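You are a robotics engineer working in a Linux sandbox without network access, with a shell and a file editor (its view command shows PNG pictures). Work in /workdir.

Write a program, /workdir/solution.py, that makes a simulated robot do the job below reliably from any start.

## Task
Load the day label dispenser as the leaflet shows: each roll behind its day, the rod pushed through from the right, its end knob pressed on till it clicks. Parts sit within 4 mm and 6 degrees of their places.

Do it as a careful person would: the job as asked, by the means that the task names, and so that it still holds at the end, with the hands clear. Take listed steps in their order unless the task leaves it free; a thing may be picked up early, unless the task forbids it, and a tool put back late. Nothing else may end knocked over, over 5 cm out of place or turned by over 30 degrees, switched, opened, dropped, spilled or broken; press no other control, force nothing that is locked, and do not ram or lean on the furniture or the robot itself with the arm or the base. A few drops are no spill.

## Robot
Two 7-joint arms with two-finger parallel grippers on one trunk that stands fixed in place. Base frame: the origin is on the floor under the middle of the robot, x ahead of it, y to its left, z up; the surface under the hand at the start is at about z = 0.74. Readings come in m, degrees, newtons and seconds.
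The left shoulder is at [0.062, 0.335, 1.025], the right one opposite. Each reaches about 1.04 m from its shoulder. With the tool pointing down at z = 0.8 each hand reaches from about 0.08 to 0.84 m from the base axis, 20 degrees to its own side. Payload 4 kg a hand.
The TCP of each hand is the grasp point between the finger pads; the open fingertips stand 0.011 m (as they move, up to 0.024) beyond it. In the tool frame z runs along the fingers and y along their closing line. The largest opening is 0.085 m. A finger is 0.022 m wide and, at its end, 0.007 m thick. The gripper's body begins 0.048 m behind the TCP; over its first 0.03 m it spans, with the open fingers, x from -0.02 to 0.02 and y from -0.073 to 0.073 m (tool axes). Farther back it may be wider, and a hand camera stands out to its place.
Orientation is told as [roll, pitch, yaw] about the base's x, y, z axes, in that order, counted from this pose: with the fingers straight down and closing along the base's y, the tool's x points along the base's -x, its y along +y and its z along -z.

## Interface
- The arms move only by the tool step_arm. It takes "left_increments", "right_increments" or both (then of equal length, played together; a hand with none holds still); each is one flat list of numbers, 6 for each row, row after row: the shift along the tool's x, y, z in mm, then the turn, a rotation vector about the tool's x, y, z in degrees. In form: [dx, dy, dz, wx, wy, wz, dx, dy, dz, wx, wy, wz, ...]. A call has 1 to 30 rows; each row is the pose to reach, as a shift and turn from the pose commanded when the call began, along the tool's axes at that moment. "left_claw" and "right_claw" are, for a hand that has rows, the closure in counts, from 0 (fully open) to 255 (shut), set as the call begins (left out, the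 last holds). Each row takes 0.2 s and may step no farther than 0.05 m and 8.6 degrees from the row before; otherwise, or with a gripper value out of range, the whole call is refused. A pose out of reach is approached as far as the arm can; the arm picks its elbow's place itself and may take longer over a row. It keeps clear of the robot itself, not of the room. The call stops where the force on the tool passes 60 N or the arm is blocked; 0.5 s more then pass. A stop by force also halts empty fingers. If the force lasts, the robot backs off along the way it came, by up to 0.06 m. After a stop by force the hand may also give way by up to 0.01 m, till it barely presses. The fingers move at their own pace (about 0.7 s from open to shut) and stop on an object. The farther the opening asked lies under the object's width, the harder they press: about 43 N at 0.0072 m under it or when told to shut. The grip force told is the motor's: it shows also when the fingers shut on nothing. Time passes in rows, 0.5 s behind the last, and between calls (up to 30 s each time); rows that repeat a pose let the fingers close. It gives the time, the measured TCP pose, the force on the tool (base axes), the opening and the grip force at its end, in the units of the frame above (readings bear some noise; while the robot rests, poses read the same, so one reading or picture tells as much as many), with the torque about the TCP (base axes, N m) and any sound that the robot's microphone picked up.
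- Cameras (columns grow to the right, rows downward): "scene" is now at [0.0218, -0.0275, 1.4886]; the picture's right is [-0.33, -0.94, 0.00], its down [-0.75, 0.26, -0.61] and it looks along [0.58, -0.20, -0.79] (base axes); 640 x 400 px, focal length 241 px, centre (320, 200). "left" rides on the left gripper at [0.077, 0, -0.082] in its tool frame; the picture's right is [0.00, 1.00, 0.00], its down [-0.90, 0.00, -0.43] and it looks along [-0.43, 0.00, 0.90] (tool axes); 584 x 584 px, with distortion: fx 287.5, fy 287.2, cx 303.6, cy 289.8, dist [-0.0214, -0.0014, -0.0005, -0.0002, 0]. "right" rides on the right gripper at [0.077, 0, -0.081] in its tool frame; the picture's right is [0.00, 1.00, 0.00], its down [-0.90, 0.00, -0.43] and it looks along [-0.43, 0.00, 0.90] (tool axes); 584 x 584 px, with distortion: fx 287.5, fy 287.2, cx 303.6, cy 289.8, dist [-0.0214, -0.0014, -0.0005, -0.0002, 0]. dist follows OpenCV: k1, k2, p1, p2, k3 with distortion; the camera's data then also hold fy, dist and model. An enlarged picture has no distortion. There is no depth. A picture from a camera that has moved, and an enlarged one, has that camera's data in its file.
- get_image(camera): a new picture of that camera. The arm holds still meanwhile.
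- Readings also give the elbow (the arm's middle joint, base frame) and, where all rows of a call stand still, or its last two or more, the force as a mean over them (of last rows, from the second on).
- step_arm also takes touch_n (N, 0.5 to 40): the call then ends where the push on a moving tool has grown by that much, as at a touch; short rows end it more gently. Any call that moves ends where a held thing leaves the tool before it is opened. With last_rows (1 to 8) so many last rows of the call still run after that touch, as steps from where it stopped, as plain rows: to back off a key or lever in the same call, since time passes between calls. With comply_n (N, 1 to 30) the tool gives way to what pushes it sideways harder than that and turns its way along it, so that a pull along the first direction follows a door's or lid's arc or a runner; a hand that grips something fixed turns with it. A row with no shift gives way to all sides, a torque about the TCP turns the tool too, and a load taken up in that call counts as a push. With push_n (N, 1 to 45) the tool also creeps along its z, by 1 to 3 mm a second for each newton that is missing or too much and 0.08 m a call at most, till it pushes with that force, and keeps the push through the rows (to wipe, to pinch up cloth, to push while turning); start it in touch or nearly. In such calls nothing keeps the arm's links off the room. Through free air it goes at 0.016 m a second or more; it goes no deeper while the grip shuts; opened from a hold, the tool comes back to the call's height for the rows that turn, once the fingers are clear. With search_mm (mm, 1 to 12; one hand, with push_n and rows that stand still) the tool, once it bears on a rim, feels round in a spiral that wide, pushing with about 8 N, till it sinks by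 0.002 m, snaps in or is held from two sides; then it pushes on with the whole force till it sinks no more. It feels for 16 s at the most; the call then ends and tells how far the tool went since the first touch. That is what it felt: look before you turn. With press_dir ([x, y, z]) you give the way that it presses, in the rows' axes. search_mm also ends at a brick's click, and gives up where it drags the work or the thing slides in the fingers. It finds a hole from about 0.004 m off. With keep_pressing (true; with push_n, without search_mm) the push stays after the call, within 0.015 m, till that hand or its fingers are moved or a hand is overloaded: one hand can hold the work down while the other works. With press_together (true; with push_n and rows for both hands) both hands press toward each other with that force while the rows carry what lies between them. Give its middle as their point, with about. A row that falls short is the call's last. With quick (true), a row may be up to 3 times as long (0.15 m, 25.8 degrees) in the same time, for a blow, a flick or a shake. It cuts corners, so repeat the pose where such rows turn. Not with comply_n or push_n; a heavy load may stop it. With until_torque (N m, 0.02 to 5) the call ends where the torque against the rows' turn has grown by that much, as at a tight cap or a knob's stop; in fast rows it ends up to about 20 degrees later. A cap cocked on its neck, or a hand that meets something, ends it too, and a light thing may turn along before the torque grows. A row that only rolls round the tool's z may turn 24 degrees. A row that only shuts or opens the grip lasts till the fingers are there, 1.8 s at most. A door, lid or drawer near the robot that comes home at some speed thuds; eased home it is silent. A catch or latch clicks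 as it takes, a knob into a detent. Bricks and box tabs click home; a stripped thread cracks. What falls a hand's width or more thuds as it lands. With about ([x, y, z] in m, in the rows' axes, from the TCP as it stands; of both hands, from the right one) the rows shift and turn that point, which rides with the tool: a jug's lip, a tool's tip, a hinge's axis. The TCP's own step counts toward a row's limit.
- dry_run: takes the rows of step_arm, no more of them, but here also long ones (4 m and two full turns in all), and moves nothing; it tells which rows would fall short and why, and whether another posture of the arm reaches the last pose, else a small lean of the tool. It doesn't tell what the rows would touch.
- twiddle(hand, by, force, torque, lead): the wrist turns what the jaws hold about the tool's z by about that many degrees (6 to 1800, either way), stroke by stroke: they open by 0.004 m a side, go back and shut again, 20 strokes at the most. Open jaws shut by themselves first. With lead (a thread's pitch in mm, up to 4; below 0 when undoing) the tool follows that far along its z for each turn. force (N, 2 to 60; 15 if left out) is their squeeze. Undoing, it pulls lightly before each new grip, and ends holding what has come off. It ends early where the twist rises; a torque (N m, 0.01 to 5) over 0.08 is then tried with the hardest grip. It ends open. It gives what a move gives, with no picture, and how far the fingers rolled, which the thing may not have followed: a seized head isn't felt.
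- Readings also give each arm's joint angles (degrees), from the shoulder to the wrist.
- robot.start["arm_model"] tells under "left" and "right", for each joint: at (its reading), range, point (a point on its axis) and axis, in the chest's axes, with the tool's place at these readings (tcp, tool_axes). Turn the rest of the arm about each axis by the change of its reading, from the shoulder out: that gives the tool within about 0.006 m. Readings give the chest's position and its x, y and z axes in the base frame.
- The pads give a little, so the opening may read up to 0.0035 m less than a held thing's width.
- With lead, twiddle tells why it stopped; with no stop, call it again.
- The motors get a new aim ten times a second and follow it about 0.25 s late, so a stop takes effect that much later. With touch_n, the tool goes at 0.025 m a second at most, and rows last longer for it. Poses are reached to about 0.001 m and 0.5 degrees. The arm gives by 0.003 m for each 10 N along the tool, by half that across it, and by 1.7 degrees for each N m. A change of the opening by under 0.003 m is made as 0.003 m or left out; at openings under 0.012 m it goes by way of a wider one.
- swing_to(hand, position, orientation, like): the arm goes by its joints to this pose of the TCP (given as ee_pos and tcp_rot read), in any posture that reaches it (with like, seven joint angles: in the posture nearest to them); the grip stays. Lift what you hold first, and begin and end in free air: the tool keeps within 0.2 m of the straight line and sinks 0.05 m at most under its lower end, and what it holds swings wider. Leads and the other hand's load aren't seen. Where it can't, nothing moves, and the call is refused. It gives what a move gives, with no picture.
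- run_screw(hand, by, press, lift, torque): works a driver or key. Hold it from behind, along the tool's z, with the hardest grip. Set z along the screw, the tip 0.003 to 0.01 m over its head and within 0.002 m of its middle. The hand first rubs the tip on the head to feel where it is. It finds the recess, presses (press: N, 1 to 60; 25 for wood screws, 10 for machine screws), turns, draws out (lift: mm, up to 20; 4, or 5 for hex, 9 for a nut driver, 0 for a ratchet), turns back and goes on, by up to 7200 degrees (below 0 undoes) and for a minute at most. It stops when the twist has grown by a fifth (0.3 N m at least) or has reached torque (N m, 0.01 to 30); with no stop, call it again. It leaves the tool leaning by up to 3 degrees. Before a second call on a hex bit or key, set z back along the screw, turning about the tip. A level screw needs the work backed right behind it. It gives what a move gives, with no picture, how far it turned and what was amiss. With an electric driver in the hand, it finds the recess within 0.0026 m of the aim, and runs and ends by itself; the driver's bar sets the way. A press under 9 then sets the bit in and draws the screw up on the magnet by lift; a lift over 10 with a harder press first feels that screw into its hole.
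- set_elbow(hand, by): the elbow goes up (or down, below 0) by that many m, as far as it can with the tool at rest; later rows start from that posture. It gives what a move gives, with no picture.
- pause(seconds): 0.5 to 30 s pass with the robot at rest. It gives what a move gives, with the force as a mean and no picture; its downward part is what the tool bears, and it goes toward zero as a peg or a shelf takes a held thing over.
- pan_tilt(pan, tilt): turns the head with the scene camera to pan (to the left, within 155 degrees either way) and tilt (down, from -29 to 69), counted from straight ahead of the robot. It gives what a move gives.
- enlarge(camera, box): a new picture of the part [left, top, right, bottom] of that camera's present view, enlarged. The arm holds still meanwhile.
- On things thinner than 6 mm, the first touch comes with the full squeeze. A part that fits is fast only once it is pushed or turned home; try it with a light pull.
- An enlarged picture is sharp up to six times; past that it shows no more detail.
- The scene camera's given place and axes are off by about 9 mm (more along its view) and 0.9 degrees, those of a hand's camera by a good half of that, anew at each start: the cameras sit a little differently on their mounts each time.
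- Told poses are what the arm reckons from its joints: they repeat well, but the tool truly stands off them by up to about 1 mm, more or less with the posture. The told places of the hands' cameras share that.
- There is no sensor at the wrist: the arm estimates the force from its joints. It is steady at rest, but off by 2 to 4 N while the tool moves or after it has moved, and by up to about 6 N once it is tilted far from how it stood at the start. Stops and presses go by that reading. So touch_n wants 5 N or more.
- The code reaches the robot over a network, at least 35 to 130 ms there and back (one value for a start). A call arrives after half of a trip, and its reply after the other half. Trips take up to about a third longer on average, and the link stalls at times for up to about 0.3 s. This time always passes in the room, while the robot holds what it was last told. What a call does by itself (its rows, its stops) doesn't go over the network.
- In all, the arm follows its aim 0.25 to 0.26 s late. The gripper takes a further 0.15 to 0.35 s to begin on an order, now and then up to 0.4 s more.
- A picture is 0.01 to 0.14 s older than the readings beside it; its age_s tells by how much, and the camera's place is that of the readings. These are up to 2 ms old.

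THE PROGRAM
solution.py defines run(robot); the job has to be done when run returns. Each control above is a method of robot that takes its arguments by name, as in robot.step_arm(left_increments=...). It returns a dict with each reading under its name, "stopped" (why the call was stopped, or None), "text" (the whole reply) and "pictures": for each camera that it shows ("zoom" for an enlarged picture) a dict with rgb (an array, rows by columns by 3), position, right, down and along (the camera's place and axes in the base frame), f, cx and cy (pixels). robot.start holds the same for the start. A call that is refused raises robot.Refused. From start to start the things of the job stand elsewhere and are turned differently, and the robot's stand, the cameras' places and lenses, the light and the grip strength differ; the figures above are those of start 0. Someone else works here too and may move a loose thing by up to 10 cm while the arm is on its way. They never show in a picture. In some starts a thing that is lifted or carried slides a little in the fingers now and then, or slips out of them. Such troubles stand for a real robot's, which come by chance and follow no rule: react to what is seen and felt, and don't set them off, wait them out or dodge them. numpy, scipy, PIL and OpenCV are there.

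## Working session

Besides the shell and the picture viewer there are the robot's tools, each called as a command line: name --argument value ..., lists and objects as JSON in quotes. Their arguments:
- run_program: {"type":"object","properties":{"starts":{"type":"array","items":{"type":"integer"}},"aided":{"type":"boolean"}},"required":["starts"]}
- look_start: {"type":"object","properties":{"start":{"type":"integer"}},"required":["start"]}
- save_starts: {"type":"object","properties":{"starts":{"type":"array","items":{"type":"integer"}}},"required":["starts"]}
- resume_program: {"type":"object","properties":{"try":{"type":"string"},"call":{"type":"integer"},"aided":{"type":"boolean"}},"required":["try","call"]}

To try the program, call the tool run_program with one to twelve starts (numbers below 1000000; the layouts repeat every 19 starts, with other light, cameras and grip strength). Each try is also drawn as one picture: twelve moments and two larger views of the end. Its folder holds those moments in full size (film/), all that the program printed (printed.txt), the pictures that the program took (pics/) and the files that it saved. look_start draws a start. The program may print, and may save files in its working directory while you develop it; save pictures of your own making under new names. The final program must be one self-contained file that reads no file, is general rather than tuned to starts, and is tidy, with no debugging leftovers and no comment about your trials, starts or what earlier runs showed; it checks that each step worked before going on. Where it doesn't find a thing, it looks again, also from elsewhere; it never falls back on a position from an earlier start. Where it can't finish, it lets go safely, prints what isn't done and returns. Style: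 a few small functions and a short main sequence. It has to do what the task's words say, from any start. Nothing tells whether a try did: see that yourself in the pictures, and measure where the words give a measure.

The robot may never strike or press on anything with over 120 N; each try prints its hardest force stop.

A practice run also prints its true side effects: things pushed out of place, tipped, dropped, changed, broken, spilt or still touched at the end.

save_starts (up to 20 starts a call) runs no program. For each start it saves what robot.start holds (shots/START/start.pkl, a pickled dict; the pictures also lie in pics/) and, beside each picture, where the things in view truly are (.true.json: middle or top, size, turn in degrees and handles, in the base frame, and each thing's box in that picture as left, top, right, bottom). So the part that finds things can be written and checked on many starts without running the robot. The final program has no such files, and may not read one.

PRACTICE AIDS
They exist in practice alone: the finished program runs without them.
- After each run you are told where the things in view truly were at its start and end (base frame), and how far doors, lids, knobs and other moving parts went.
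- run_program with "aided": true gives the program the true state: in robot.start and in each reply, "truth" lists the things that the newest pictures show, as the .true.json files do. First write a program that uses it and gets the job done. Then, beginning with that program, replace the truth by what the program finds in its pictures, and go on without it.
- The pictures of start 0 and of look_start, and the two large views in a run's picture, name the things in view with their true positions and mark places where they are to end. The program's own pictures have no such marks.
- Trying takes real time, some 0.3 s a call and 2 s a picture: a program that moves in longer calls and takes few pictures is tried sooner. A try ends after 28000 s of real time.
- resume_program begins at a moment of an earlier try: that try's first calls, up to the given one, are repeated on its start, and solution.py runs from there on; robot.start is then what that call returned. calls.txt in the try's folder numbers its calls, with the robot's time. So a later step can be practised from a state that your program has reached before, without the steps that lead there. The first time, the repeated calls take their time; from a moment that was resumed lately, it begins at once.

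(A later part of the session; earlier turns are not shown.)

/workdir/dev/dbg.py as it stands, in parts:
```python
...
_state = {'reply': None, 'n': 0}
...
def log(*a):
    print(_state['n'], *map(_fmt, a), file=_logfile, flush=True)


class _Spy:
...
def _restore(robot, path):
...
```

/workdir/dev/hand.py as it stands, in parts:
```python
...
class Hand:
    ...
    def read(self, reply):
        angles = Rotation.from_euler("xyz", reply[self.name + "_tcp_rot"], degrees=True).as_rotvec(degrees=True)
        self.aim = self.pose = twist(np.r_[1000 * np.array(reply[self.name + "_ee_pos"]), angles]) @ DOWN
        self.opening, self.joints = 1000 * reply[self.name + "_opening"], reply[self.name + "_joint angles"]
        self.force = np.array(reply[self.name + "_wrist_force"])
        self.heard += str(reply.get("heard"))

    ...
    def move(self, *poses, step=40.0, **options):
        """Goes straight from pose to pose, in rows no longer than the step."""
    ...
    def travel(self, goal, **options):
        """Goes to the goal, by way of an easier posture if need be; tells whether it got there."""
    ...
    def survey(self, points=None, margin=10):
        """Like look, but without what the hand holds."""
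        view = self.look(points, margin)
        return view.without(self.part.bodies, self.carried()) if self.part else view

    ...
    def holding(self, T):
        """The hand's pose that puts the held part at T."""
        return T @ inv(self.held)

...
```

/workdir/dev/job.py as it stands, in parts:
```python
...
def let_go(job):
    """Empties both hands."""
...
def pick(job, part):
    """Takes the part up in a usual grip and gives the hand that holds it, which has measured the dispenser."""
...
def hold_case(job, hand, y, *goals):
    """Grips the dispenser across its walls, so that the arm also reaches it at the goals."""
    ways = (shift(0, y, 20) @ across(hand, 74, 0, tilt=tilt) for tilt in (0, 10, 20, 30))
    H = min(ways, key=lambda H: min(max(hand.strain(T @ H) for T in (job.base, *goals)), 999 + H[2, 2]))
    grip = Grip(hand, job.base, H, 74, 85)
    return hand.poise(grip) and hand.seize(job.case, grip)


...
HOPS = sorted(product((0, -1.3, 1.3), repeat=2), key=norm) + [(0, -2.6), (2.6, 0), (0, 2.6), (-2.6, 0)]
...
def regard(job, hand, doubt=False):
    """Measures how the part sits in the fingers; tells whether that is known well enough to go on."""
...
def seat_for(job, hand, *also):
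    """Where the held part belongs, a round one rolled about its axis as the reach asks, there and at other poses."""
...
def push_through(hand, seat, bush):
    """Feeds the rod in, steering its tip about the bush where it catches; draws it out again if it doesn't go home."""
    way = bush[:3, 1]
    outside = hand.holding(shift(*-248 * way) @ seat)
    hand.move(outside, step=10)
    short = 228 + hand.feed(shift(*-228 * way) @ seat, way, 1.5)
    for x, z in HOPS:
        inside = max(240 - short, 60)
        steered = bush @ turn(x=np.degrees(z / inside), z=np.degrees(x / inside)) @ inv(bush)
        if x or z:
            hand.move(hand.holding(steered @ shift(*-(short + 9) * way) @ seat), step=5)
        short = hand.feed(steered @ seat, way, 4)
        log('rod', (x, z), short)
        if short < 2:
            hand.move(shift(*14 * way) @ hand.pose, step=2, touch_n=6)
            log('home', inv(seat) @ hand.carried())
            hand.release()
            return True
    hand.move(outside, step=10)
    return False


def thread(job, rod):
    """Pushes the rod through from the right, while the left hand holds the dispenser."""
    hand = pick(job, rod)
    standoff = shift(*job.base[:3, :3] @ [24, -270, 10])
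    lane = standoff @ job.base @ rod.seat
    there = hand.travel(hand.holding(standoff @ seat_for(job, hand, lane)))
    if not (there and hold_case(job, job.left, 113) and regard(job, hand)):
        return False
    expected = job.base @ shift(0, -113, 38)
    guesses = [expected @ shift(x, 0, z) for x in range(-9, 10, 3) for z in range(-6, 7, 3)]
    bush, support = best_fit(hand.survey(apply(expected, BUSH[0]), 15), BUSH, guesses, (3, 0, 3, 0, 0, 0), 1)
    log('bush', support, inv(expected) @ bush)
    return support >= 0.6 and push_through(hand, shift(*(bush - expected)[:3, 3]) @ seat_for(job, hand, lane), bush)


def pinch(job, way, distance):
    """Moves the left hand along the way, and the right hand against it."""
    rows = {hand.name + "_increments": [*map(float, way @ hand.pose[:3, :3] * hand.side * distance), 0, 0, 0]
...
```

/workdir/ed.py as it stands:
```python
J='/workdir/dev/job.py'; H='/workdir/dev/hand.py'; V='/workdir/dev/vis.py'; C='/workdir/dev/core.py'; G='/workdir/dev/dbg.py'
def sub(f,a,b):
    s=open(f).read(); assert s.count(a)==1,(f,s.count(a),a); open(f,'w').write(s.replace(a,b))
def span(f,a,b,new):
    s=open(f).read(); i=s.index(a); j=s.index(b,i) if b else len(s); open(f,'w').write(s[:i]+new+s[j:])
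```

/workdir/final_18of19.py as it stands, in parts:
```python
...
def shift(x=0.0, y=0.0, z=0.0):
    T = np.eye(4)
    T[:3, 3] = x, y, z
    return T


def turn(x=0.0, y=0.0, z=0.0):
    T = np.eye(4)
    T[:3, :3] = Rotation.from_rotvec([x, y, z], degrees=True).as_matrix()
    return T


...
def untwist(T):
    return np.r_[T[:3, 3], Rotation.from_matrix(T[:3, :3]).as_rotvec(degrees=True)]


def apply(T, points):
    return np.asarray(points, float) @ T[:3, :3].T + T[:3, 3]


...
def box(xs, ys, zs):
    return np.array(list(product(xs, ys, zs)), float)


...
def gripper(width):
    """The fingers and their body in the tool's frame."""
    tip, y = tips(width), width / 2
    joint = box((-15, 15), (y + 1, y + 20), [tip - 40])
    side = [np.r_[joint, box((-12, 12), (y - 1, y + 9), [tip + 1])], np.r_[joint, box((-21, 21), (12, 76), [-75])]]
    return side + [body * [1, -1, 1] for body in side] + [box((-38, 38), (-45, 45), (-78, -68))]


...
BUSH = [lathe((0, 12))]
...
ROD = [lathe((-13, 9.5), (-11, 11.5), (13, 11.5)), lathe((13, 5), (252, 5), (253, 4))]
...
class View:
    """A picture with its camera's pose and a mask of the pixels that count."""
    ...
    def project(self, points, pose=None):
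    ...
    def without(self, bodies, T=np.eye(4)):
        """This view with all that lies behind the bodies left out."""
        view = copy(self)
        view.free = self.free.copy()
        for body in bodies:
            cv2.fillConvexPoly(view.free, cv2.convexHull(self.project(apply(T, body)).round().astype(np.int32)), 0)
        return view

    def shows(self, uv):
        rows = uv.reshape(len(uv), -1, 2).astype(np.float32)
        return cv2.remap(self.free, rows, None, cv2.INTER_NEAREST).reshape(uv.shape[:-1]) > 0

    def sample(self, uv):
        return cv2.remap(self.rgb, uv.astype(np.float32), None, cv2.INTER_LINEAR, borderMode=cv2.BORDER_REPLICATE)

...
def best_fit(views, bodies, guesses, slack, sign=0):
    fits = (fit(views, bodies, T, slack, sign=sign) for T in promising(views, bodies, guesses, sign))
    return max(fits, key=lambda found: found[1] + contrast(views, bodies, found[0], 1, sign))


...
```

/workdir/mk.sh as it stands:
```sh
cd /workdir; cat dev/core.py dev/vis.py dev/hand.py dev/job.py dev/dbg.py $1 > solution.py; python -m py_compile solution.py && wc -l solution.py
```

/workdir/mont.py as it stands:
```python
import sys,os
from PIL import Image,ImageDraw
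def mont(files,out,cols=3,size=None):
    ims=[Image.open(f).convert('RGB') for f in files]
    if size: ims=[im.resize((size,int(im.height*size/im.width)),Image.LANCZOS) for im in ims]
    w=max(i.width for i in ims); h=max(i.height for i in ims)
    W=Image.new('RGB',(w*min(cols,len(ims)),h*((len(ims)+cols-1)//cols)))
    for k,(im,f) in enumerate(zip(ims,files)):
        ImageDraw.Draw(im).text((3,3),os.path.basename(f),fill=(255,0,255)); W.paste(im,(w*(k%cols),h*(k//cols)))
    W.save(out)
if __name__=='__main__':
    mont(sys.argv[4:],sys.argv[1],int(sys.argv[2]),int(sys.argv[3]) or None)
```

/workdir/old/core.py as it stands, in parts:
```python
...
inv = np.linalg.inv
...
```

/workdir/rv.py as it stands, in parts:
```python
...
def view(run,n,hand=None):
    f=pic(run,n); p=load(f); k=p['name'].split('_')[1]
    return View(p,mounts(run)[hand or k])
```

View /tmp/a.png

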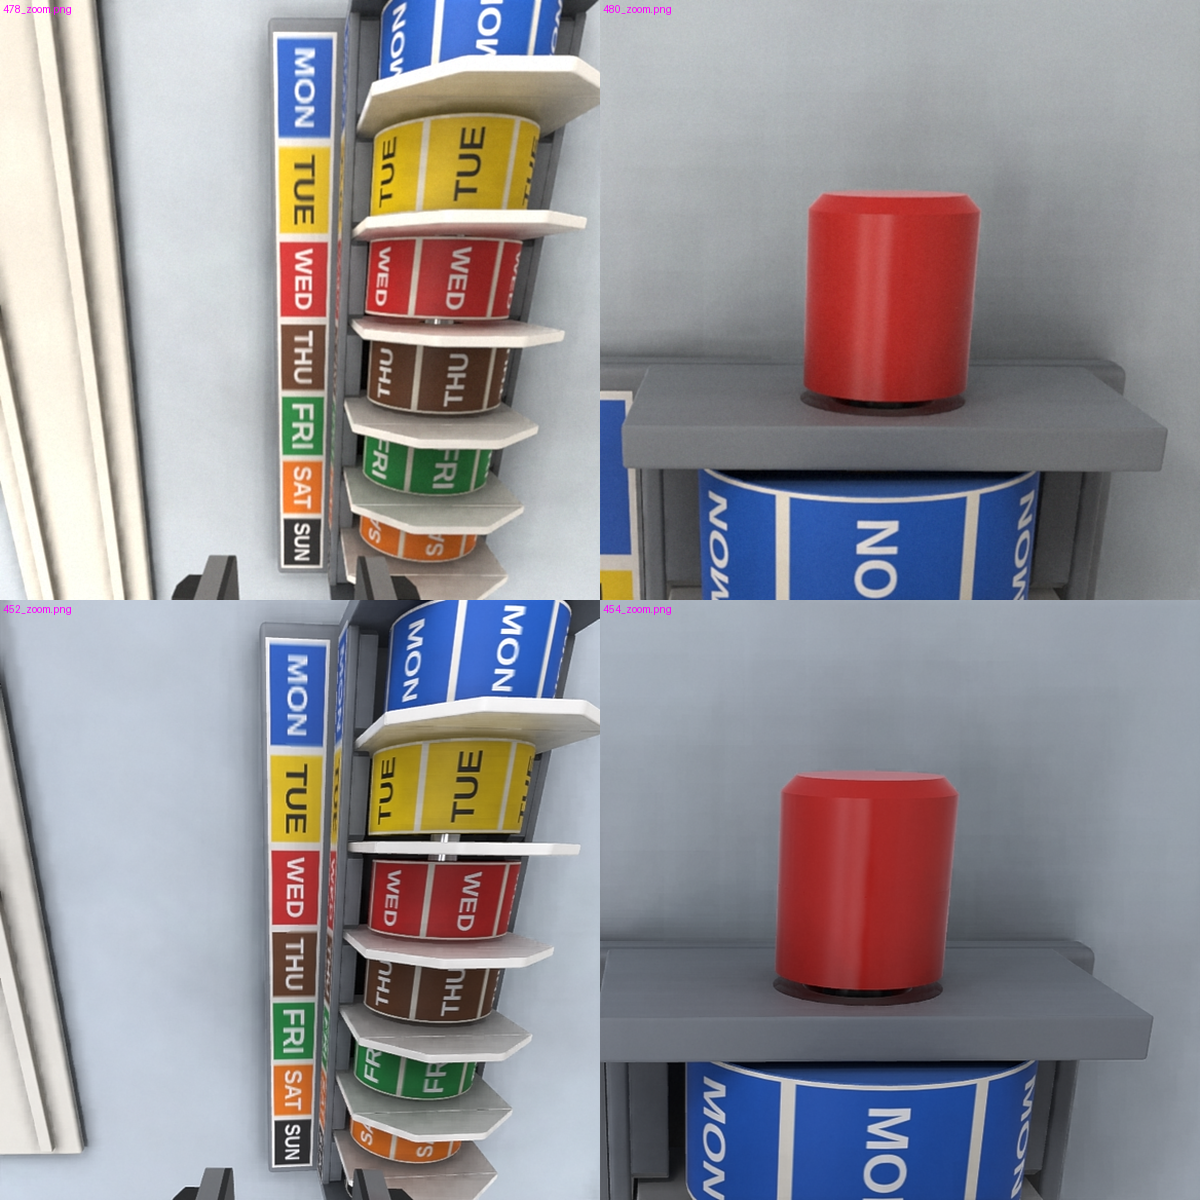

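```bash
cd /workdir; sed -n 352,415p runs/063_start4013/calls.txt | awk '{printf "%s:%s:%s ", $1,$2,$4}'; echo; ls runs/063_start4013/pics/*.png | tail -32 | xargs -n1 basename | tr '\n' ' '; python mont.py /tmp/a.png 5 300 $(ls runs/063_start4013/pics/*.png | tail -26 | head -20); ls runs/063_start4014/pics/*.png | xargs -n1 basename | tr '\n' ' '
```

```text
352:590.2:step_arm 353:592.3:step_arm 354:596.2:step_arm 355:596.9:step_arm 356:599.1:step_arm 357:600.9:step_arm 358:601.0:enlarge 359:601.0:enlarge 360:601.5:enlarge 361:603.1:step_arm 362:606.0:step_arm 363:607.7:step_arm 364:608.9:step_arm 365:610.1:step_arm 366:611.7:step_arm 367:612.9:step_arm 368:614.3:step_arm 369:615.9:step_arm 370:617.1:step_arm 371:618.3:step_arm 372:619.9:step_arm 373:621.2:step_arm 374:622.3:step_arm 375:623.9:step_arm 376:625.2:step_arm 377:626.3:step_arm 378:628.1:step_arm 379:629.3:step_arm 380:630.5:step_arm 381:632.1:step_arm 382:633.4:step_arm 383:634.7:step_arm 384:636.4:step_arm 385:637.7:step_arm 386:639.0:step_arm 387:640.7:step_arm 388:642.0:step_arm 389:643.4:step_arm 390:645.0:step_arm 391:646.3:step_arm 392:647.7:step_arm 393:649.4:step_arm 394:650.6:step_arm 395:652.0:step_arm 396:653.3:step_arm 397:654.7:step_arm 398:656.6:step_arm 399:657.8:step_arm 400:659.0:step_arm 401:661.0:step_arm 402:662.3:step_arm 403:667.5:step_arm 404:670.0:step_arm 405:672.2:step_arm 406:673.4:step_arm 407:674.9:step_arm 408:678.3:step_arm 409:678.3:get_image 410:679.1:enlarge 411:680.5:enlarge 412:681.9:enlarge 413:684.7:step_arm 414:684.7:enlarge 415:686.3:step_arm 
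333_zoom.png 343_zoom.png 345_zoom.png 347_zoom.png 353_zoom.png 354_zoom.png 364_zoom.png 366_zoom.png 368_zoom.png 375_zoom.png 376_zoom.png 385_zoom.png 387_zoom.png 389_zoom.png 400_zoom.png 401_zoom.png 402_zoom.png 453_right.png 454_zoom.png 455_zoom.png 456_zoom.png 458_zoom.png 460_zoom.png 462_zoom.png 474_zoom.png 475_zoom.png 476_zoom.png 489_zoom.png 491_zoom.png 499_zoom.png 527_zoom.png 529_zoom.png 000_left.png 000_right.png 000_scene.png 002_left.png 004_right.png 010_zoom.png 012_zoom.png 015_zoom.png 017_zoom.png 022_zoom.png 025_zoom.png 030_zoom.png 032_zoom.png 035_zoom.png 039_zoom.png 042_zoom.png 044_zoom.png 046_zoom.png 049_zoom.png 051_zoom.png 054_zoom.png 056_zoom.png 059_zoom.png 062_right.png 063_zoom.png 065_right.png 066_zoom.png 070_left.png 071_zoom.png 072_zoom.png 073_zoom.png 074_zoom.png 076_zoom.png 077_zoom.png 078_zoom.png 079_zoom.png 082_left.png 083_zoom.png 086_zoom.png 098_zoom.png 100_zoom.png 102_zoom.png 110_zoom.png 114_zoom.png 118_left.png 119_zoom.png 120_zoom.png 122_zoom.png 125_zoom.png 132_zoom.png 135_left.png 136_zoom.png 137_zoom.png 138_zoom.png 139_zoom.png 141_zoom.png 143_zoom.png 147_zoom.png 150_right.png 151_zoom.png 152_zoom.png 154_zoom.png 156_zoom.png 160_left.png 161_zoom.png 162_zoom.png 163_zoom.png 165_zoom.png 167_zoom.png 170_left.png 171_zoom.png 172_zoom.png 175_right.png 176_zoom.png 177_zoom.png 178_zoom.png 181_zoom.png 184_left.png 185_zoom.png 187_zoom.png 188_zoom.png 189_zoom.png 191_zoom.png 193_zoom.png 197_right.png 198_zoom.png 199_zoom.png 201_zoom.png 203_zoom.png 211_zoom.png 213_left.png 214_zoom.png 215_zoom.png 218_zoom.png 220_zoom.png 227_zoom.png 238_zoom.png 240_zoom.png 241_zoom.png 243_zoom.png 255_zoom.png 258_zoom.png 261_zoom.png 267_zoom.png 268_zoom.png 277_zoom.png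 279_zoom.png 281_zoom.png 288_zoom.png 289_zoom.png 298_zoom.png 300_zoom.png 302_zoom.png 309_zoom.png 310_zoom.png 319_zoom.png 322_zoom.png 324_zoom.png 331_zoom.png 332_zoom.png 334_zoom.png 346_zoom.png 348_zoom.png 350_zoom.png 356_zoom.png 357_zoom.png 366_zoom.png 370_zoom.png 372_zoom.png 378_zoom.png 379_zoom.png 388_zoom.png 390_zoom.png 393_zoom.png 399_zoom.png 400_zoom.png 409_zoom.png 411_zoom.png 413_zoom.png 420_zoom.png 421_zoom.png 430_zoom.png 432_zoom.png 434_zoom.png 441_zoom.png 442_zoom.png 451_zoom.png 453_zoom.png 455_zoom.png 461_zoom.png 462_zoom.png 472_zoom.png 474_zoom.png 476_zoom.png 482_zoom.png 483_zoom.png 492_zoom.png 494_zoom.png 497_zoom.png 503_zoom.png 504_zoom.png 513_zoom.png 516_zoom.png 518_zoom.png 529_zoom.png 530_zoom.png 531_zoom.png 543_zoom.png 546_zoom.png 554_zoom.png 577_zoom.png 580_zoom.png 
```

View /tmp/a.png

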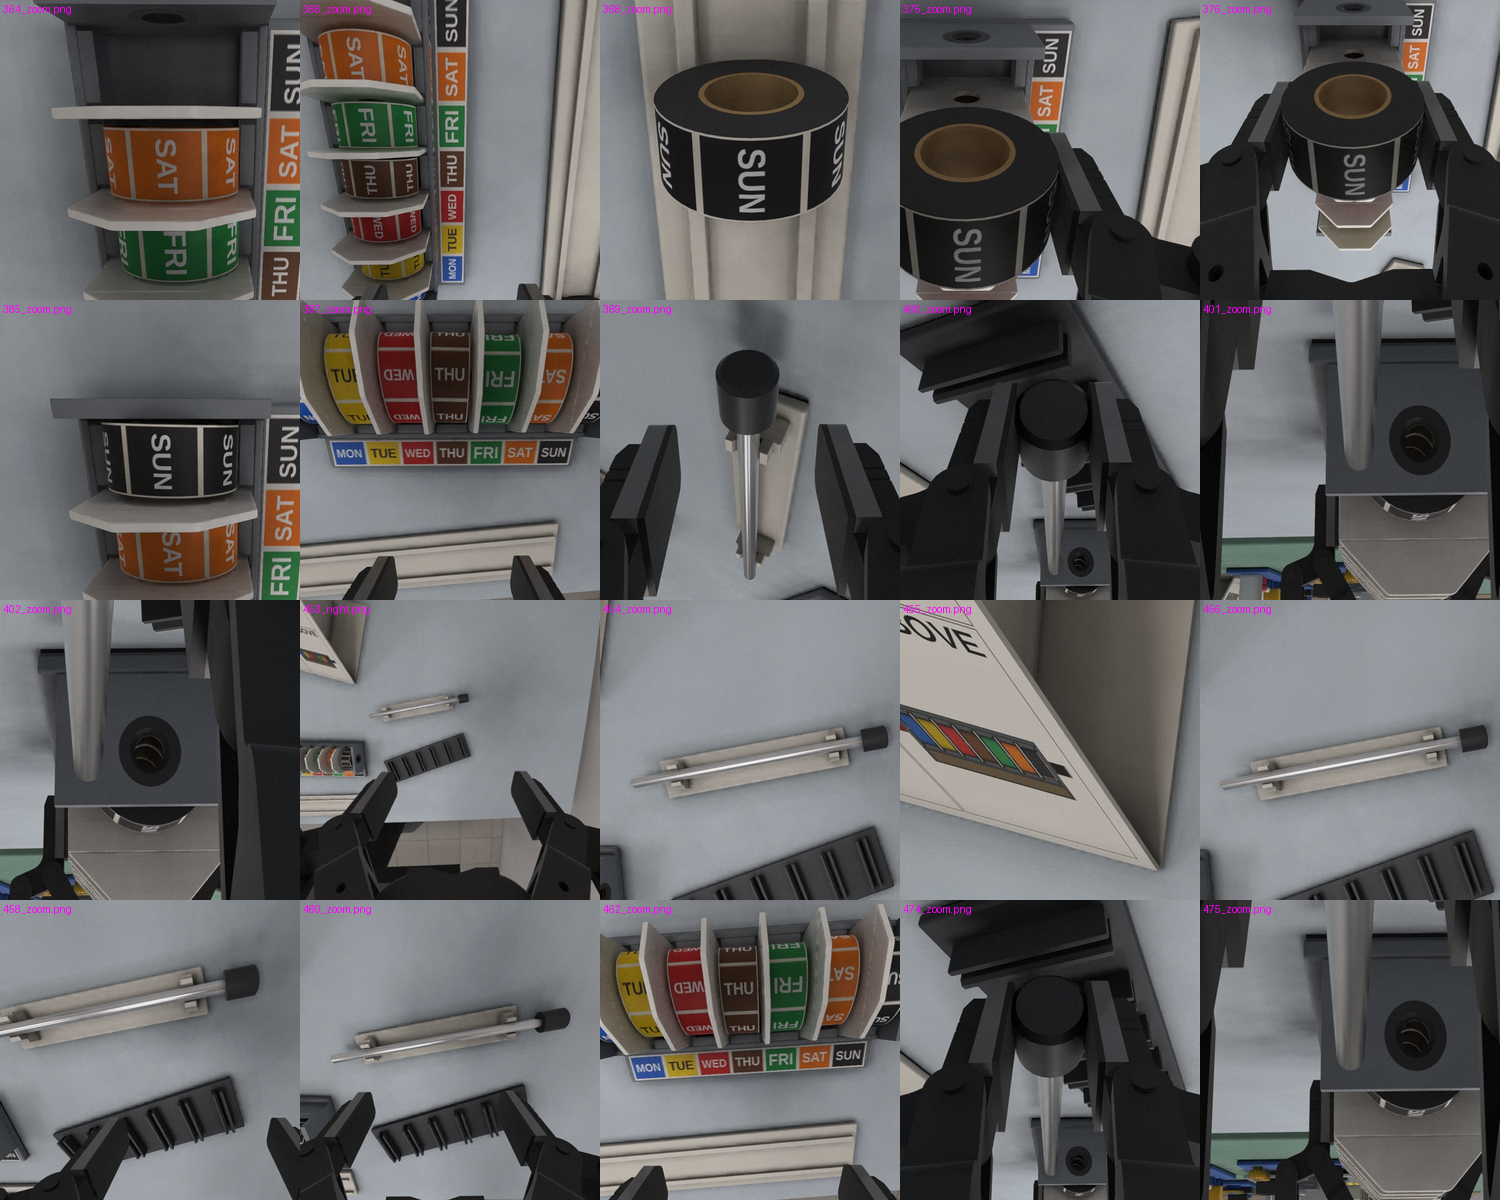

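```bash
cd /workdir; cat > dev/t5.py <<'EOF'


def _tap():
    import pickle
    global fit_held_rod, push_through
    plain, push, kept = fit_held_rod, push_through, {}

    def fit_held_rod(view, tip, T):
        found = plain(view, tip, T)
        kept.update(view=dict(view.__dict__), tip=dict(tip.__dict__), T0=T, T=found[0], truth=None)
        return found

    def push_through(hand, seat, bush):
        kept.update(seat=seat, bush=bush, pose=hand.pose)
        pickle.dump(kept, open(f"rodcase{_state['n']}.pkl", 'wb'))
        return push(hand, seat, bush)


_tap()
EOF
cp solution.py final_10of10.py; sh mk.sh dev/t5.py
```

```text
1718 solution.py
```

run_program --starts '[4013]' --aided true

```text
start 4013: the program ran to its end; ended at 661 s after 405 calls; force stops 0; side effects: none; picture: runs/064_start4013/film.png
truly, at the start (base frame, m): label dispenser middle [0.649, -0.075, 0.768], turned -95.0 degrees; roll divider middle [0.602, -0.265, 0.786], turned -71.0 degrees; roll divider middle [0.616, -0.305, 0.786], turned -71.0 degrees; roll divider middle [0.63, -0.344, 0.786], turned -71.0 degrees; roll divider middle [0.643, -0.384, 0.786], turned -71.0 degrees; roll divider middle [0.657, -0.424, 0.786], turned -71.0 degrees; roll divider middle [0.671, -0.463, 0.786], turned -71.0 degrees; monday label roll middle [0.49, 0.023, 0.773], turned -88.0 degrees; tuesday label roll middle [0.491, -0.145, 0.773], turned -88.0 degrees; wednesday label roll middle [0.489, 0.191, 0.773], turned -89.0 degrees; thursday label roll middle [0.49, -0.089, 0.773], turned -89.0 degrees; friday label roll middle [0.489, 0.135, 0.773], turned -88.0 degrees; saturday label roll middle [0.49, -0.033, 0.773], turned -88.0 degrees; sunday label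 roll middle [0.49, 0.079, 0.773], turned -89.0 degrees; dispenser rod middle [0.784, -0.349, 0.767], turned -170.0 degrees; end knob middle [0.617, 0.224, 0.76], turned -27.0 degrees
truly, at the end (base frame, m): label dispenser middle [0.648, -0.07, 0.768], turned -94.0 degrees; roll divider middle [0.652, -0.148, 0.788], turned -94.0 degrees; roll divider middle [0.663, 0.006, 0.788], turned -94.0 degrees; roll divider middle [0.66, -0.024, 0.788], turned -94.0 degrees; roll divider middle [0.656, -0.087, 0.788], turned -94.0 degrees; roll divider middle [0.654, -0.117, 0.788], turned -94.0 degrees; monday label roll middle [0.662, 0.022, 0.776], turned -4.0 degrees; tuesday label roll middle [0.66, -0.009, 0.776], turned 177.0 degrees; wednesday label roll middle [0.659, -0.04, 0.776], turned -4.0 degrees; thursday label roll middle [0.659, -0.071, 0.776], turned 176.0 degrees; friday label roll middle [0.655, -0.102, 0.776], turned 176.0 degrees; saturday label roll middle [0.653, -0.133, 0.776], turned 176.0 degrees; sunday label roll middle [0.651, -0.164, 0.776], turned 176.0 degrees; dispenser rod middle [0.656, -0.077, 0.777], turned -4.0 degrees; end knob middle [0.666, 0.057, 0.777], turned -4.0 degrees; divider stand middle [0.637, -0.365, 0.751], turned -71.0 degrees
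```

```bash
cd /workdir; grep -n "rod\|bush\|home" runs/064_start4013/log.txt | tail; ls runs/064_start4013; cat > rc2.py <<'EOF'
import sys, pickle, json, glob, numpy as np, cv2
src = ''.join(open(f'dev/{n}.py').read() for n in ('core','vis','hand','job'))
exec(src); log=lambda *a: None
np.set_printoptions(precision=2, suppress=True)
k = pickle.load(open(glob.glob('runs/064_start4013/rodcase*.pkl')[0],'rb'))
mount = inv(k['view']['told']) @ k['view']['pose']
def load(n):
    p = f'runs/063_start4013/pics/{n}_zoom'
    d = json.load(open(p+'.json')); d = {a: np.array(b) if isinstance(b, list) else b for a,b in d.items()}
    d['rgb'] = cv2.imread(p+'.png')[...,::-1]
    return View(d, mount)
ims=[]
for a,b,c in (400,401,402),(474,475,476):
    view, tip, bu = load(a), load(b), load(c)
    T0 = view.pose @ inv(k['view']['pose']) @ k['T0']
    # tool pose
    T, s = fit_held_rod(view, tip, T0)
    print(s, untwist(inv(T0)@T), 'T0', untwist(T0))
    Th = shift(*(T-T0)[:3,3]) @ T0
    angles=np.arange(-10, 7, 0.025)
    poses = [Th @ turn(x=a) for a in angles]
    uv = tip.project([apply(G, box(np.arange(-1.5, 1.6, 0.25), [252], [4.9])) for G in poses])
    level = np.log(tip.sample(uv).mean(1) + 10)
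    change = norm(gaussian_filter1d(level, 4, axis=0, order=1), axis=1) * tip.shows(uv).all(1)
    print([(round(angles[i],2), round(change[i],4)) for i in range(1,len(change)-1) if change[i]>0.005 and change[i]>=change[i-1:i+2].max()])
    for v in view, tip:
        im = v.rgb.astype(np.uint8)[...,::-1].copy()
        for G,c in (T0,(255,0,0)),(T,(0,0,255)):
            for b in ROD:
                uv = v.project(apply(G,b))
                cv2.polylines(im,[cv2.convexHull((uv*16).astype(np.int32))],True,c,1,cv2.LINE_AA,4)
        ims += [cv2.resize(im,(600,600))]
cv2.imwrite('/tmp/a.png', np.vstack([np.hstack(ims[:2]),np.hstack(ims[2:])]))
EOF
python rc2.py
```

```text
6:48 spot rod 0.95 [805.1 -466.6 766.5 0.00 0.00 10.0]
166:337 choose rod False [right 23 42.0] [805.1 -466.6 766.5 0.00 0.00 10.0]
168:341 hover rod right 23 42.0 1.00 [805.3 -466.2 766.4 0.00 0.00 10.1] [0.26 0.36 -0.03 0.00 0.00 0.06]
169:343 reach rod [0.00 0.55 0.06 -0.13 -0.13 0.16]
173:352 held rod 0.89 22.7 [-0.41 0.14 0.45 0.10 0.00 -0.40]
174:353 bush 1.00 [0.25 0.00 0.57 0.00 0.00 0.00]
175:357 rod [0 0] -0.23
176:358 home [-0.45 3.9 -1.36 0.06 0.00 -0.11]
calls.txt
film
film.png
log.txt
pics
printed.txt
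rodcase353.pkl
solution.py
state069.pkl
state090.pkl
state114.pkl
state135.pkl
state155.pkl
state175.pkl
state195.pkl
state216.pkl
state237.pkl
state257.pkl
state277.pkl
state297.pkl
state317.pkl
state337.pkl
state362.pkl
state404.pkl
truth.txt
0.91 [-0.38  0.06  0.92  0.32  0.   -0.43] T0 [ 647.43 -471.95  786.73   -0.41    0.13   -4.74]
[(np.float64(0.28), np.float32(0.0353)), (np.float64(1.9), np.float32(0.0778)), (np.float64(2.13), np.float32(0.0581)), (np.float64(2.45), np.float32(0.0073)), (np.float64(2.98), np.float32(0.0078)), (np.float64(3.73), np.float32(0.0071)), (np.float64(4.88), np.float32(0.0098)), (np.float64(5.05), np.float32(0.0084)), (np.float64(6.53), np.float32(0.0118))]
0.8960396039603961 [-0.32  0.95 -0.55  0.67  0.   -0.36] T0 [ 664.12 -465.01  787.54   -0.26    0.11   -1.58]
[(np.float64(0.65), np.float32(0.0438)), (np.float64(1.98), np.float32(0.079)), (np.float64(2.2), np.float32(0.0473)), (np.float64(3.2), np.float32(0.0131)), (np.float64(3.95), np.float32(0.0052)), (np.float64(4.75), np.float32(0.0058)), (np.float64(4.98), np.float32(0.0143)), (np.float64(5.18), np.float32(0.019)), (np.float64(5.38), np.float32(0.0062)), (np.float64(6.3), np.float32(0.0133)), (np.float64(6.73), np.float32(0.0088))]
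```

View /tmp/a.png

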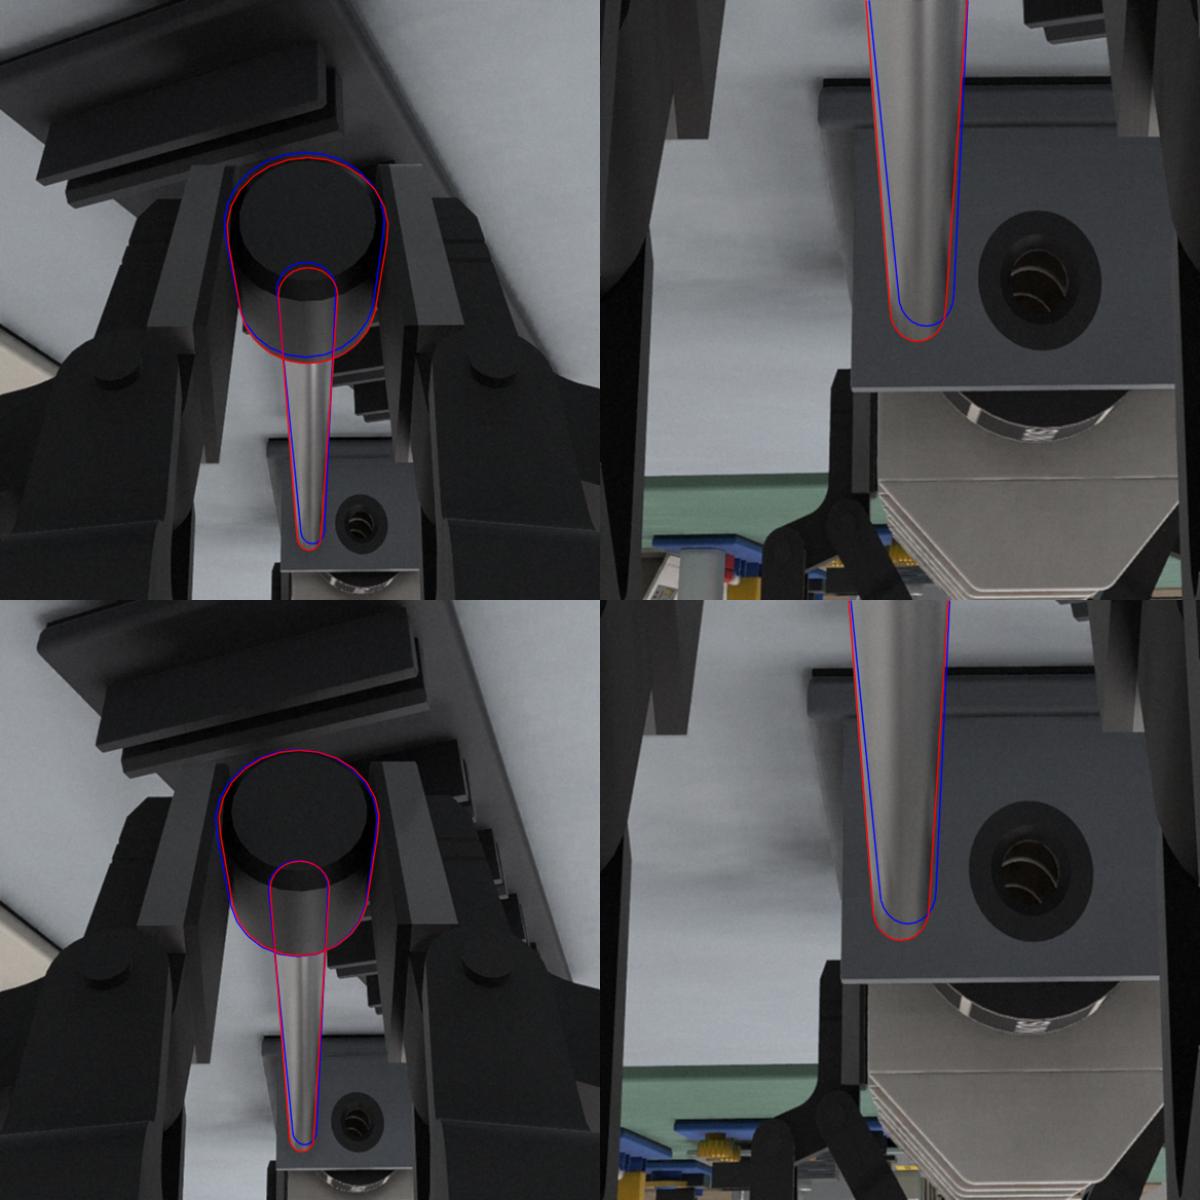

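```bash
cd /workdir; cat >> rc2.py <<'EOF'
print('-----')
ims=[]
for a,b,c in (400,401,402),(474,475,476):
    view, tip, bu = load(a), load(b), load(c)
    pose = view.pose @ inv(k['view']['pose']) @ k['pose']
    T0 = view.pose @ inv(k['view']['pose']) @ k['T0']
    view, tip, bu = (v.without(gripper(22.8), pose) for v in (view, tip, bu))
    T, s = fit_held_rod(view, tip, T0)
    print(s, untwist(inv(T0)@T))
    bu = bu.without(ROD, T)
    expected = T0 @ inv(k['T0']) @ k['bush']
    guesses = [expected @ shift(x, 0, z) for x in range(-9, 10, 3) for z in range(-6, 7, 3)]
    bush, support = best_fit(bu, BUSH, guesses, (3, 0, 3, 0, 0, 0), 1)
    print(support, untwist(inv(expected)@bush), untwist(bush))
    im = bu.rgb.astype(np.uint8)[...,::-1].copy()
    im[bu.free==0] //= 2
    im = cv2.convertScaleAbs(im, alpha=2)
    uv = bu.project(apply(bush,BUSH[0]))
    cv2.polylines(im,[cv2.convexHull((uv*16).astype(np.int32))],True,(0,0,255),1,cv2.LINE_AA,4)
    ims += [cv2.resize(im,(600,600))]
cv2.imwrite('/tmp/a.png', np.hstack(ims))
EOF
python rc2.py | tail -5
```

```text
-----
0.884393063583815 [-0.43 -0.31  1.12  0.3   0.   -0.46]
1.0 [ 0.84  0.    1.01 -0.    0.    0.  ] [ 648.47 -187.4   777.6    -0.17    0.16   -4.93]
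0.8409090909090909 [-0.34  0.14 -0.08  0.6   0.   -0.37]
1.0 [-0.72 -0.   -0.13 -0.    0.   -0.  ] [ 647.9  -180.77  778.05   -0.01    0.15   -1.77]
```

View /tmp/a.png

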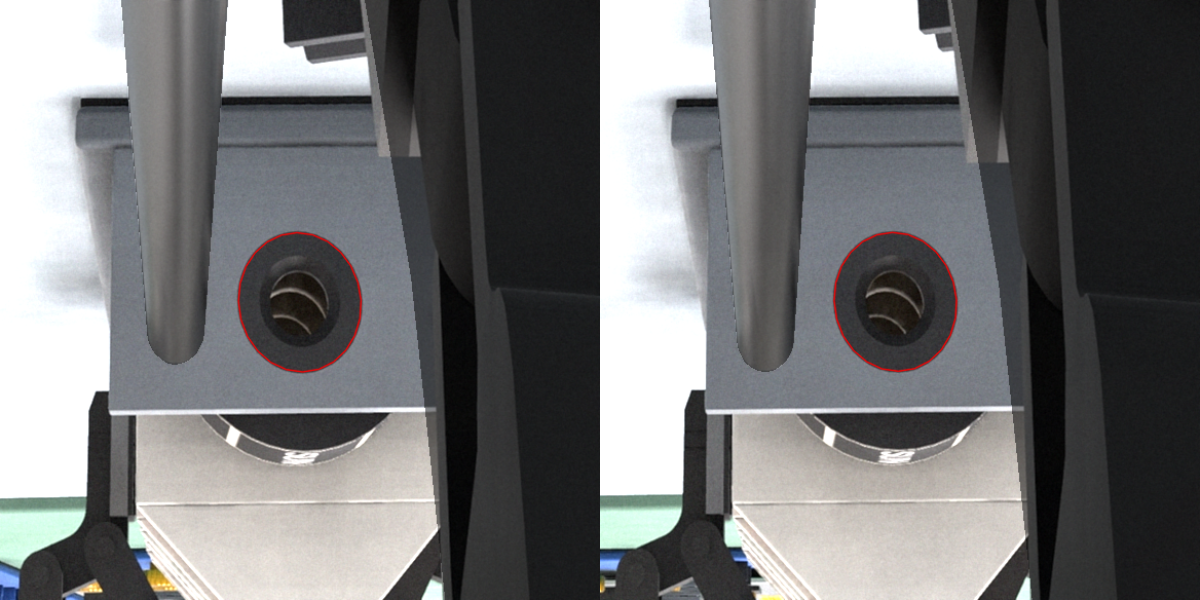

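```bash
cd /workdir; cat > solution.py <<'EOF'
def run(robot):
    r = robot.enlarge(camera='right', box=[200, 280, 420, 500])
    print([t for t in r.get('truth', []) if 'rod' in t['name'] or 'label dispenser' in t['name']])
    print(robot.start['text'][:1500])
    robot.get_image(camera='right')
    robot.get_image(camera='scene')
EOF
```

```text
(no output)
```

resume_program --try "063_start4013" --call 362 --aided true

```text
start 4013: the program ran to its end; ended at 606 s after 3 calls; force stops 0; side effects: day holder is still touched; day rod is still touched; picture: runs/065_start4013/film.png
truly, at the start (base frame, m): label dispenser middle [0.649, -0.075, 0.768], turned -95.0 degrees; roll divider middle [0.602, -0.265, 0.786], turned -71.0 degrees; roll divider middle [0.616, -0.305, 0.786], turned -71.0 degrees; roll divider middle [0.63, -0.344, 0.786], turned -71.0 degrees; roll divider middle [0.643, -0.384, 0.786], turned -71.0 degrees; roll divider middle [0.657, -0.424, 0.786], turned -71.0 degrees; roll divider middle [0.671, -0.463, 0.786], turned -71.0 degrees; monday label roll middle [0.49, 0.023, 0.773], turned -88.0 degrees; tuesday label roll middle [0.491, -0.145, 0.773], turned -88.0 degrees; wednesday label roll middle [0.489, 0.191, 0.773], turned -89.0 degrees; thursday label roll middle [0.49, -0.089, 0.773], turned -89.0 degrees; friday label roll middle [0.489, 0.135, 0.773], turned -88.0 degrees; saturday label roll middle [0.49, -0.033, 0.773], turned -88.0 degrees; sunday label roll middle [0.49, 0.079, 0.773], turned -89.0 degrees; dispenser rod middle [0.784, -0.349, 0.767], turned -170.0 degrees; end knob middle [0.617, 0.224, 0.76], turned -27.0 degrees
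truly, at the end (base frame, m): label dispenser middle [0.649, -0.074, 0.768], turned -95.0 degrees; roll divider middle [0.664, 0.003, 0.788], turned -95.0 degrees; roll divider middle [0.657, -0.09, 0.788], turned -95.0 degrees; roll divider middle [0.651, -0.152, 0.788], turned -95.0 degrees; roll divider middle [0.655, -0.121, 0.788], turned -95.0 degrees; monday label roll middle [0.667, 0.018, 0.776], turned 175.0 degrees; tuesday label roll middle [0.664, -0.013, 0.776], turned 176.0 degrees; wednesday label roll middle [0.662, -0.044, 0.776], turned 175.0 degrees; thursday label roll middle [0.659, -0.075, 0.776], turned 174.0 degrees; friday label roll middle [0.655, -0.105, 0.776], turned -5.0 degrees; saturday label roll middle [0.653, -0.136, 0.776], turned 175.0 degrees; sunday label roll middle [0.651, -0.168, 0.776], turned 174.0 degrees; dispenser rod middle [0.636, -0.32, 0.776], turned 1.0 degrees; end knob middle [0.617, 0.224, 0.76], turned -27.0 degrees; divider stand middle [0.636, -0.364, 0.751], turned -71.0 degrees; roll rest middle [0.49, 0.023, 0.746], turned -90.0 degrees
[{'name': 'label dispenser', 'centre': [0.649, -0.074, 0.768], 'size': [0.226, 0.109, 0.056], 'yaw': -95.0, 'tilt': 0, 'foot_top_z': [0.74, 0.796]}, {'name': 'dispenser rod', 'centre': [0.636, -0.32, 0.776], 'size': [0.023, 0.023, 0.266], 'yaw': 1.0, 'tilt': 92, 'foot_top_z': [0.757, 0.794]}]
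clock: 606.0
left_ee_pos: [0.6679, 0.0384, 0.7732]
left_tcp_rot: [-0.1, -0.1, -94.9]
left_wrist_force: [0.6, 0.4, 1.6]
left_wrist_torque: [-0.32, -0.47, 0.3]
left_opening: 0.074
left_gripper_force: 41.4
left_joint angles: [25.0, 65.5, -1.4, 46.3, 1.2, 68.2, -111.1]
left_elbow: [0.409, 0.173, 1.1991]
right_ee_pos: [0.6259, -0.4488, 0.7918]
right_tcp_rot: [-0.3, -25.3, 85.3]
right_wrist_force: [1.4, -1.3, -1.9]
right_wrist_torque: [-0.1, 0.1, 0.11]
right_opening: 0.0227
right_gripper_force: 40.8
right_joint angles: [-36.0, 59.7, -24.8, 68.3, -3.4, 61.8, -71.5]
right_elbow: [0.349, -0.548, 1.2401]
right joints allow a turn about the tool's z of: [130.0, -280.0]
chest position: [0.0, -0.0001, 1.0248]
chest axes: [[1.0, 0.0, 0.0], [0.0, 1.0, 0.0], [0.0, 0.0, 1.0]]
head pan, tilt: [-6.3, 50.2]
stopped in row 12 (right hand): the force on the tool changed by as much as was asked; the commanded pose now lies on the row's line, as far along as the tool got
```

```bash
cd /workdir; ls runs/065_start4013/pics | tail -8; python mont.py /tmp/a.png 2 600 $(ls runs/065_start4013/pics/*.png | tail -3 | head -2)
```

```text
406_zoom.json
406_zoom.png
407_right.json
407_right.png
408_scene.json
408_scene.png
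```

View /tmp/a.png

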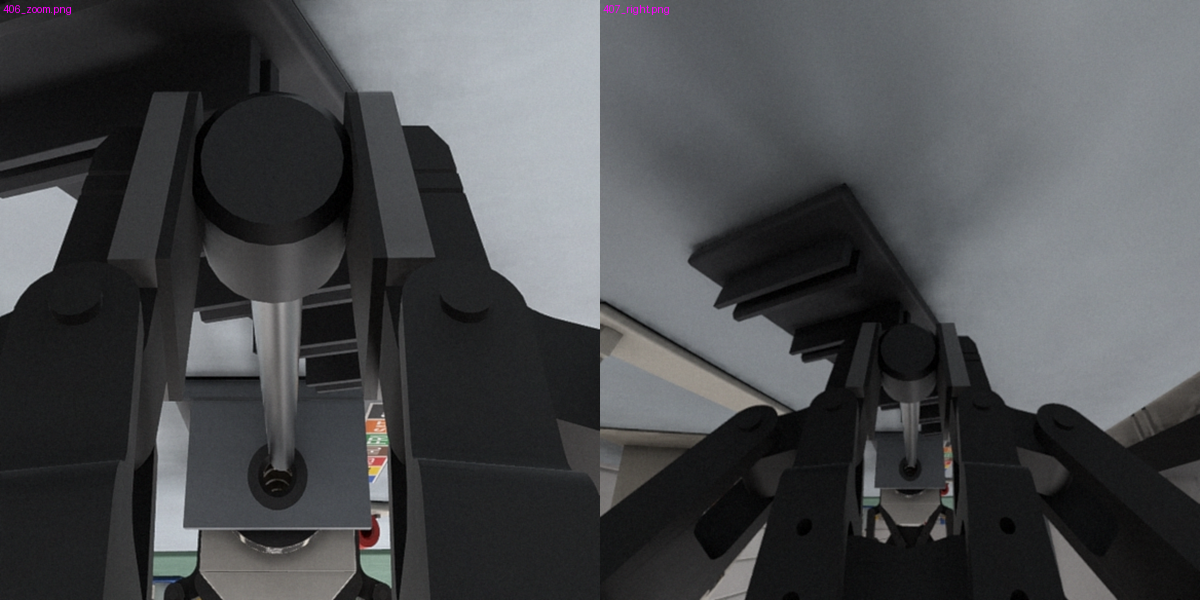

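resume_program --try "063_start4013" --call 361 --aided true

```text
start 4013: the program ran to its end; ended at 603 s after 3 calls; force stops 0; side effects: day holder is still touched; day rod is still touched; picture: runs/066_start4013/film.png
truly, at the start (base frame, m): label dispenser middle [0.649, -0.075, 0.768], turned -95.0 degrees; roll divider middle [0.602, -0.265, 0.786], turned -71.0 degrees; roll divider middle [0.616, -0.305, 0.786], turned -71.0 degrees; roll divider middle [0.63, -0.344, 0.786], turned -71.0 degrees; roll divider middle [0.643, -0.384, 0.786], turned -71.0 degrees; roll divider middle [0.657, -0.424, 0.786], turned -71.0 degrees; roll divider middle [0.671, -0.463, 0.786], turned -71.0 degrees; monday label roll middle [0.49, 0.023, 0.773], turned -88.0 degrees; tuesday label roll middle [0.491, -0.145, 0.773], turned -88.0 degrees; wednesday label roll middle [0.489, 0.191, 0.773], turned -89.0 degrees; thursday label roll middle [0.49, -0.089, 0.773], turned -89.0 degrees; friday label roll middle [0.489, 0.135, 0.773], turned -88.0 degrees; saturday label roll middle [0.49, -0.033, 0.773], turned -88.0 degrees; sunday label roll middle [0.49, 0.079, 0.773], turned -89.0 degrees; dispenser rod middle [0.784, -0.349, 0.767], turned -170.0 degrees; end knob middle [0.617, 0.224, 0.76], turned -27.0 degrees
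truly, at the end (base frame, m): label dispenser middle [0.649, -0.074, 0.768], turned -95.0 degrees; roll divider middle [0.665, 0.002, 0.788], turned -95.0 degrees; roll divider middle [0.66, -0.06, 0.788], turned -95.0 degrees; roll divider middle [0.657, -0.091, 0.788], turned -95.0 degrees; roll divider middle [0.652, -0.152, 0.788], turned -95.0 degrees; roll divider middle [0.655, -0.122, 0.788], turned -95.0 degrees; monday label roll middle [0.667, 0.017, 0.776], turned 175.0 degrees; tuesday label roll middle [0.664, -0.013, 0.776], turned 175.0 degrees; wednesday label roll middle [0.662, -0.044, 0.776], turned 175.0 degrees; thursday label roll middle [0.659, -0.075, 0.776], turned 174.0 degrees; friday label roll middle [0.655, -0.105, 0.776], turned -5.0 degrees; saturday label roll middle [0.653, -0.136, 0.776], turned -5.0 degrees; sunday label roll middle [0.65, -0.168, 0.776], turned 174.0 degrees; dispenser rod middle [0.635, -0.328, 0.776], turned 1.0 degrees; end knob middle [0.617, 0.224, 0.76], turned -27.0 degrees; divider stand middle [0.636, -0.364, 0.751], turned -71.0 degrees
[{'name': 'label dispenser', 'centre': [0.649, -0.074, 0.768], 'size': [0.226, 0.109, 0.056], 'yaw': -95.0, 'tilt': 0, 'foot_top_z': [0.74, 0.796]}, {'name': 'dispenser rod', 'centre': [0.635, -0.328, 0.776], 'size': [0.023, 0.023, 0.266], 'yaw': 1.0, 'tilt': 92, 'foot_top_z': [0.758, 0.794]}]
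clock: 603.1
left_ee_pos: [0.6686, 0.038, 0.7737]
left_tcp_rot: [-0.1, -0.1, -95.0]
left_wrist_force: [1.6, -0.3, 2.4]
left_wrist_torque: [0.06, 0.61, -0.15]
left_opening: 0.074
left_gripper_force: 41.4
left_joint angles: [25.0, 65.6, -1.4, 46.1, 1.2, 68.4, -111.1]
left_elbow: [0.409, 0.173, 1.1991]
right_ee_pos: [0.6246, -0.4573, 0.7917]
right_tcp_rot: [-0.4, -25.3, 85.3]
right_wrist_force: [0.2, -0.2, -1.3]
right_wrist_torque: [0.04, -0.05, 0.06]
right_opening: 0.0227
right_gripper_force: 40.9
right_joint angles: [-36.8, 60.0, -25.0, 67.7, -3.1, 62.5, -71.0]
right_elbow: [0.347, -0.552, 1.2381]
right joints allow a turn about the tool's z of: [130.0, -280.0]
chest position: [0.0, -0.0001, 1.0248]
chest axes: [[1.0, 0.0, 0.0], [0.0, 1.0, 0.0], [0.0, 0.0, 1.0]]
head pan, tilt: [-6.3, 50.2]
```

```bash
cd /workdir; python - <<'EOF'
from ed import *
sub(J,'''    for x, z in HOPS:
        inside = max(240 - short, 60)
''','''    for x, z in HOPS if short < 230 else []:
        inside = max(240 - short, 60)
''')
sub(J,'''def push_through(hand, seat, bush):
    """Feeds the rod in, steering its tip about the bush where it catches; draws it out again if it doesn't go home."""
''','''def push_through(hand, seat, bush):
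    """Feeds the rod in, steering it about the bush if it catches inside; draws it out again if it doesn't go home."""
''')
sub(J,'''def thread(job, rod):
    """Pushes the rod through from the right, while the left hand holds the dispenser."""
    hand = pick(job, rod)
    standoff = shift(*job.base[:3, :3] @ [24, -270, 10])
    lane = standoff @ job.base @ rod.seat
    there = hand.travel(hand.holding(standoff @ seat_for(job, hand, lane)))
    if not (there and hold_case(job, job.left, 113) and regard(job, hand)):
        return False
    expected = job.base @ shift(0, -113, 38)
    guesses = [expected @ shift(x, 0, z) for x in range(-9, 10, 3) for z in range(-6, 7, 3)]
    bush, support = best_fit(hand.survey(apply(expected, BUSH[0]), 15), BUSH, guesses, (3, 0, 3, 0, 0, 0), 1)
    log('bush', support, inv(expected) @ bush)
    return support >= 0.6 and push_through(hand, shift(*(bush - expected)[:3, 3]) @ seat_for(job, hand, lane), bush)
''','''def thread(job, rod):
    """Pushes the rod through from the right, measuring anew for each go, while the left hand holds the dispenser."""
    hand = pick(job, rod)
    standoff, expected = shift(*job.base[:3, :3] @ [24, -270, 10]), job.base @ shift(0, -113, 38)
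    lane = standoff @ job.base @ rod.seat
    guesses = [expected @ shift(x, 0, z) for x in range(-9, 10, 3) for z in range(-6, 7, 3)]
    if hand.travel(hand.holding(standoff @ seat_for(job, hand, lane))) and hold_case(job, job.left, 113):
        for _ in range(3):
            known, view = regard(job, hand), hand.survey(apply(expected, BUSH[0]), 15)
            bush, support = best_fit(view, BUSH, guesses, (3, 0, 3, 0, 0, 0), 1)
            log('bush', support, inv(expected) @ bush)
            seat = seat_for(job, hand, lane)
            if known and support > 0.6 and push_through(hand, shift(*(bush - expected)[:3, 3]) @ seat, bush):
                return True
            hand.move(hand.holding(standoff @ seat), step=10)
    return False
''')
EOF
cat > dev/t6.py <<'EOF'


def run(robot):
    job = _restore(_Spy(robot), '/workdir/runs/064_start4013/state337.pkl')
    global push_through
    push, count = push_through, []

    def push_through(hand, seat, bush):
        count.append(0)
        if len(count) < 3:
            hand.held = hand.held @ (turn(x=2) if len(count) == 1 else turn(z=1.5))
        return push(hand, seat, bush)

    log('thread', thread(job, job.rod))
    let_go(job)
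EOF
sh mk.sh dev/t6.py
```

```text
1717 solution.py
```

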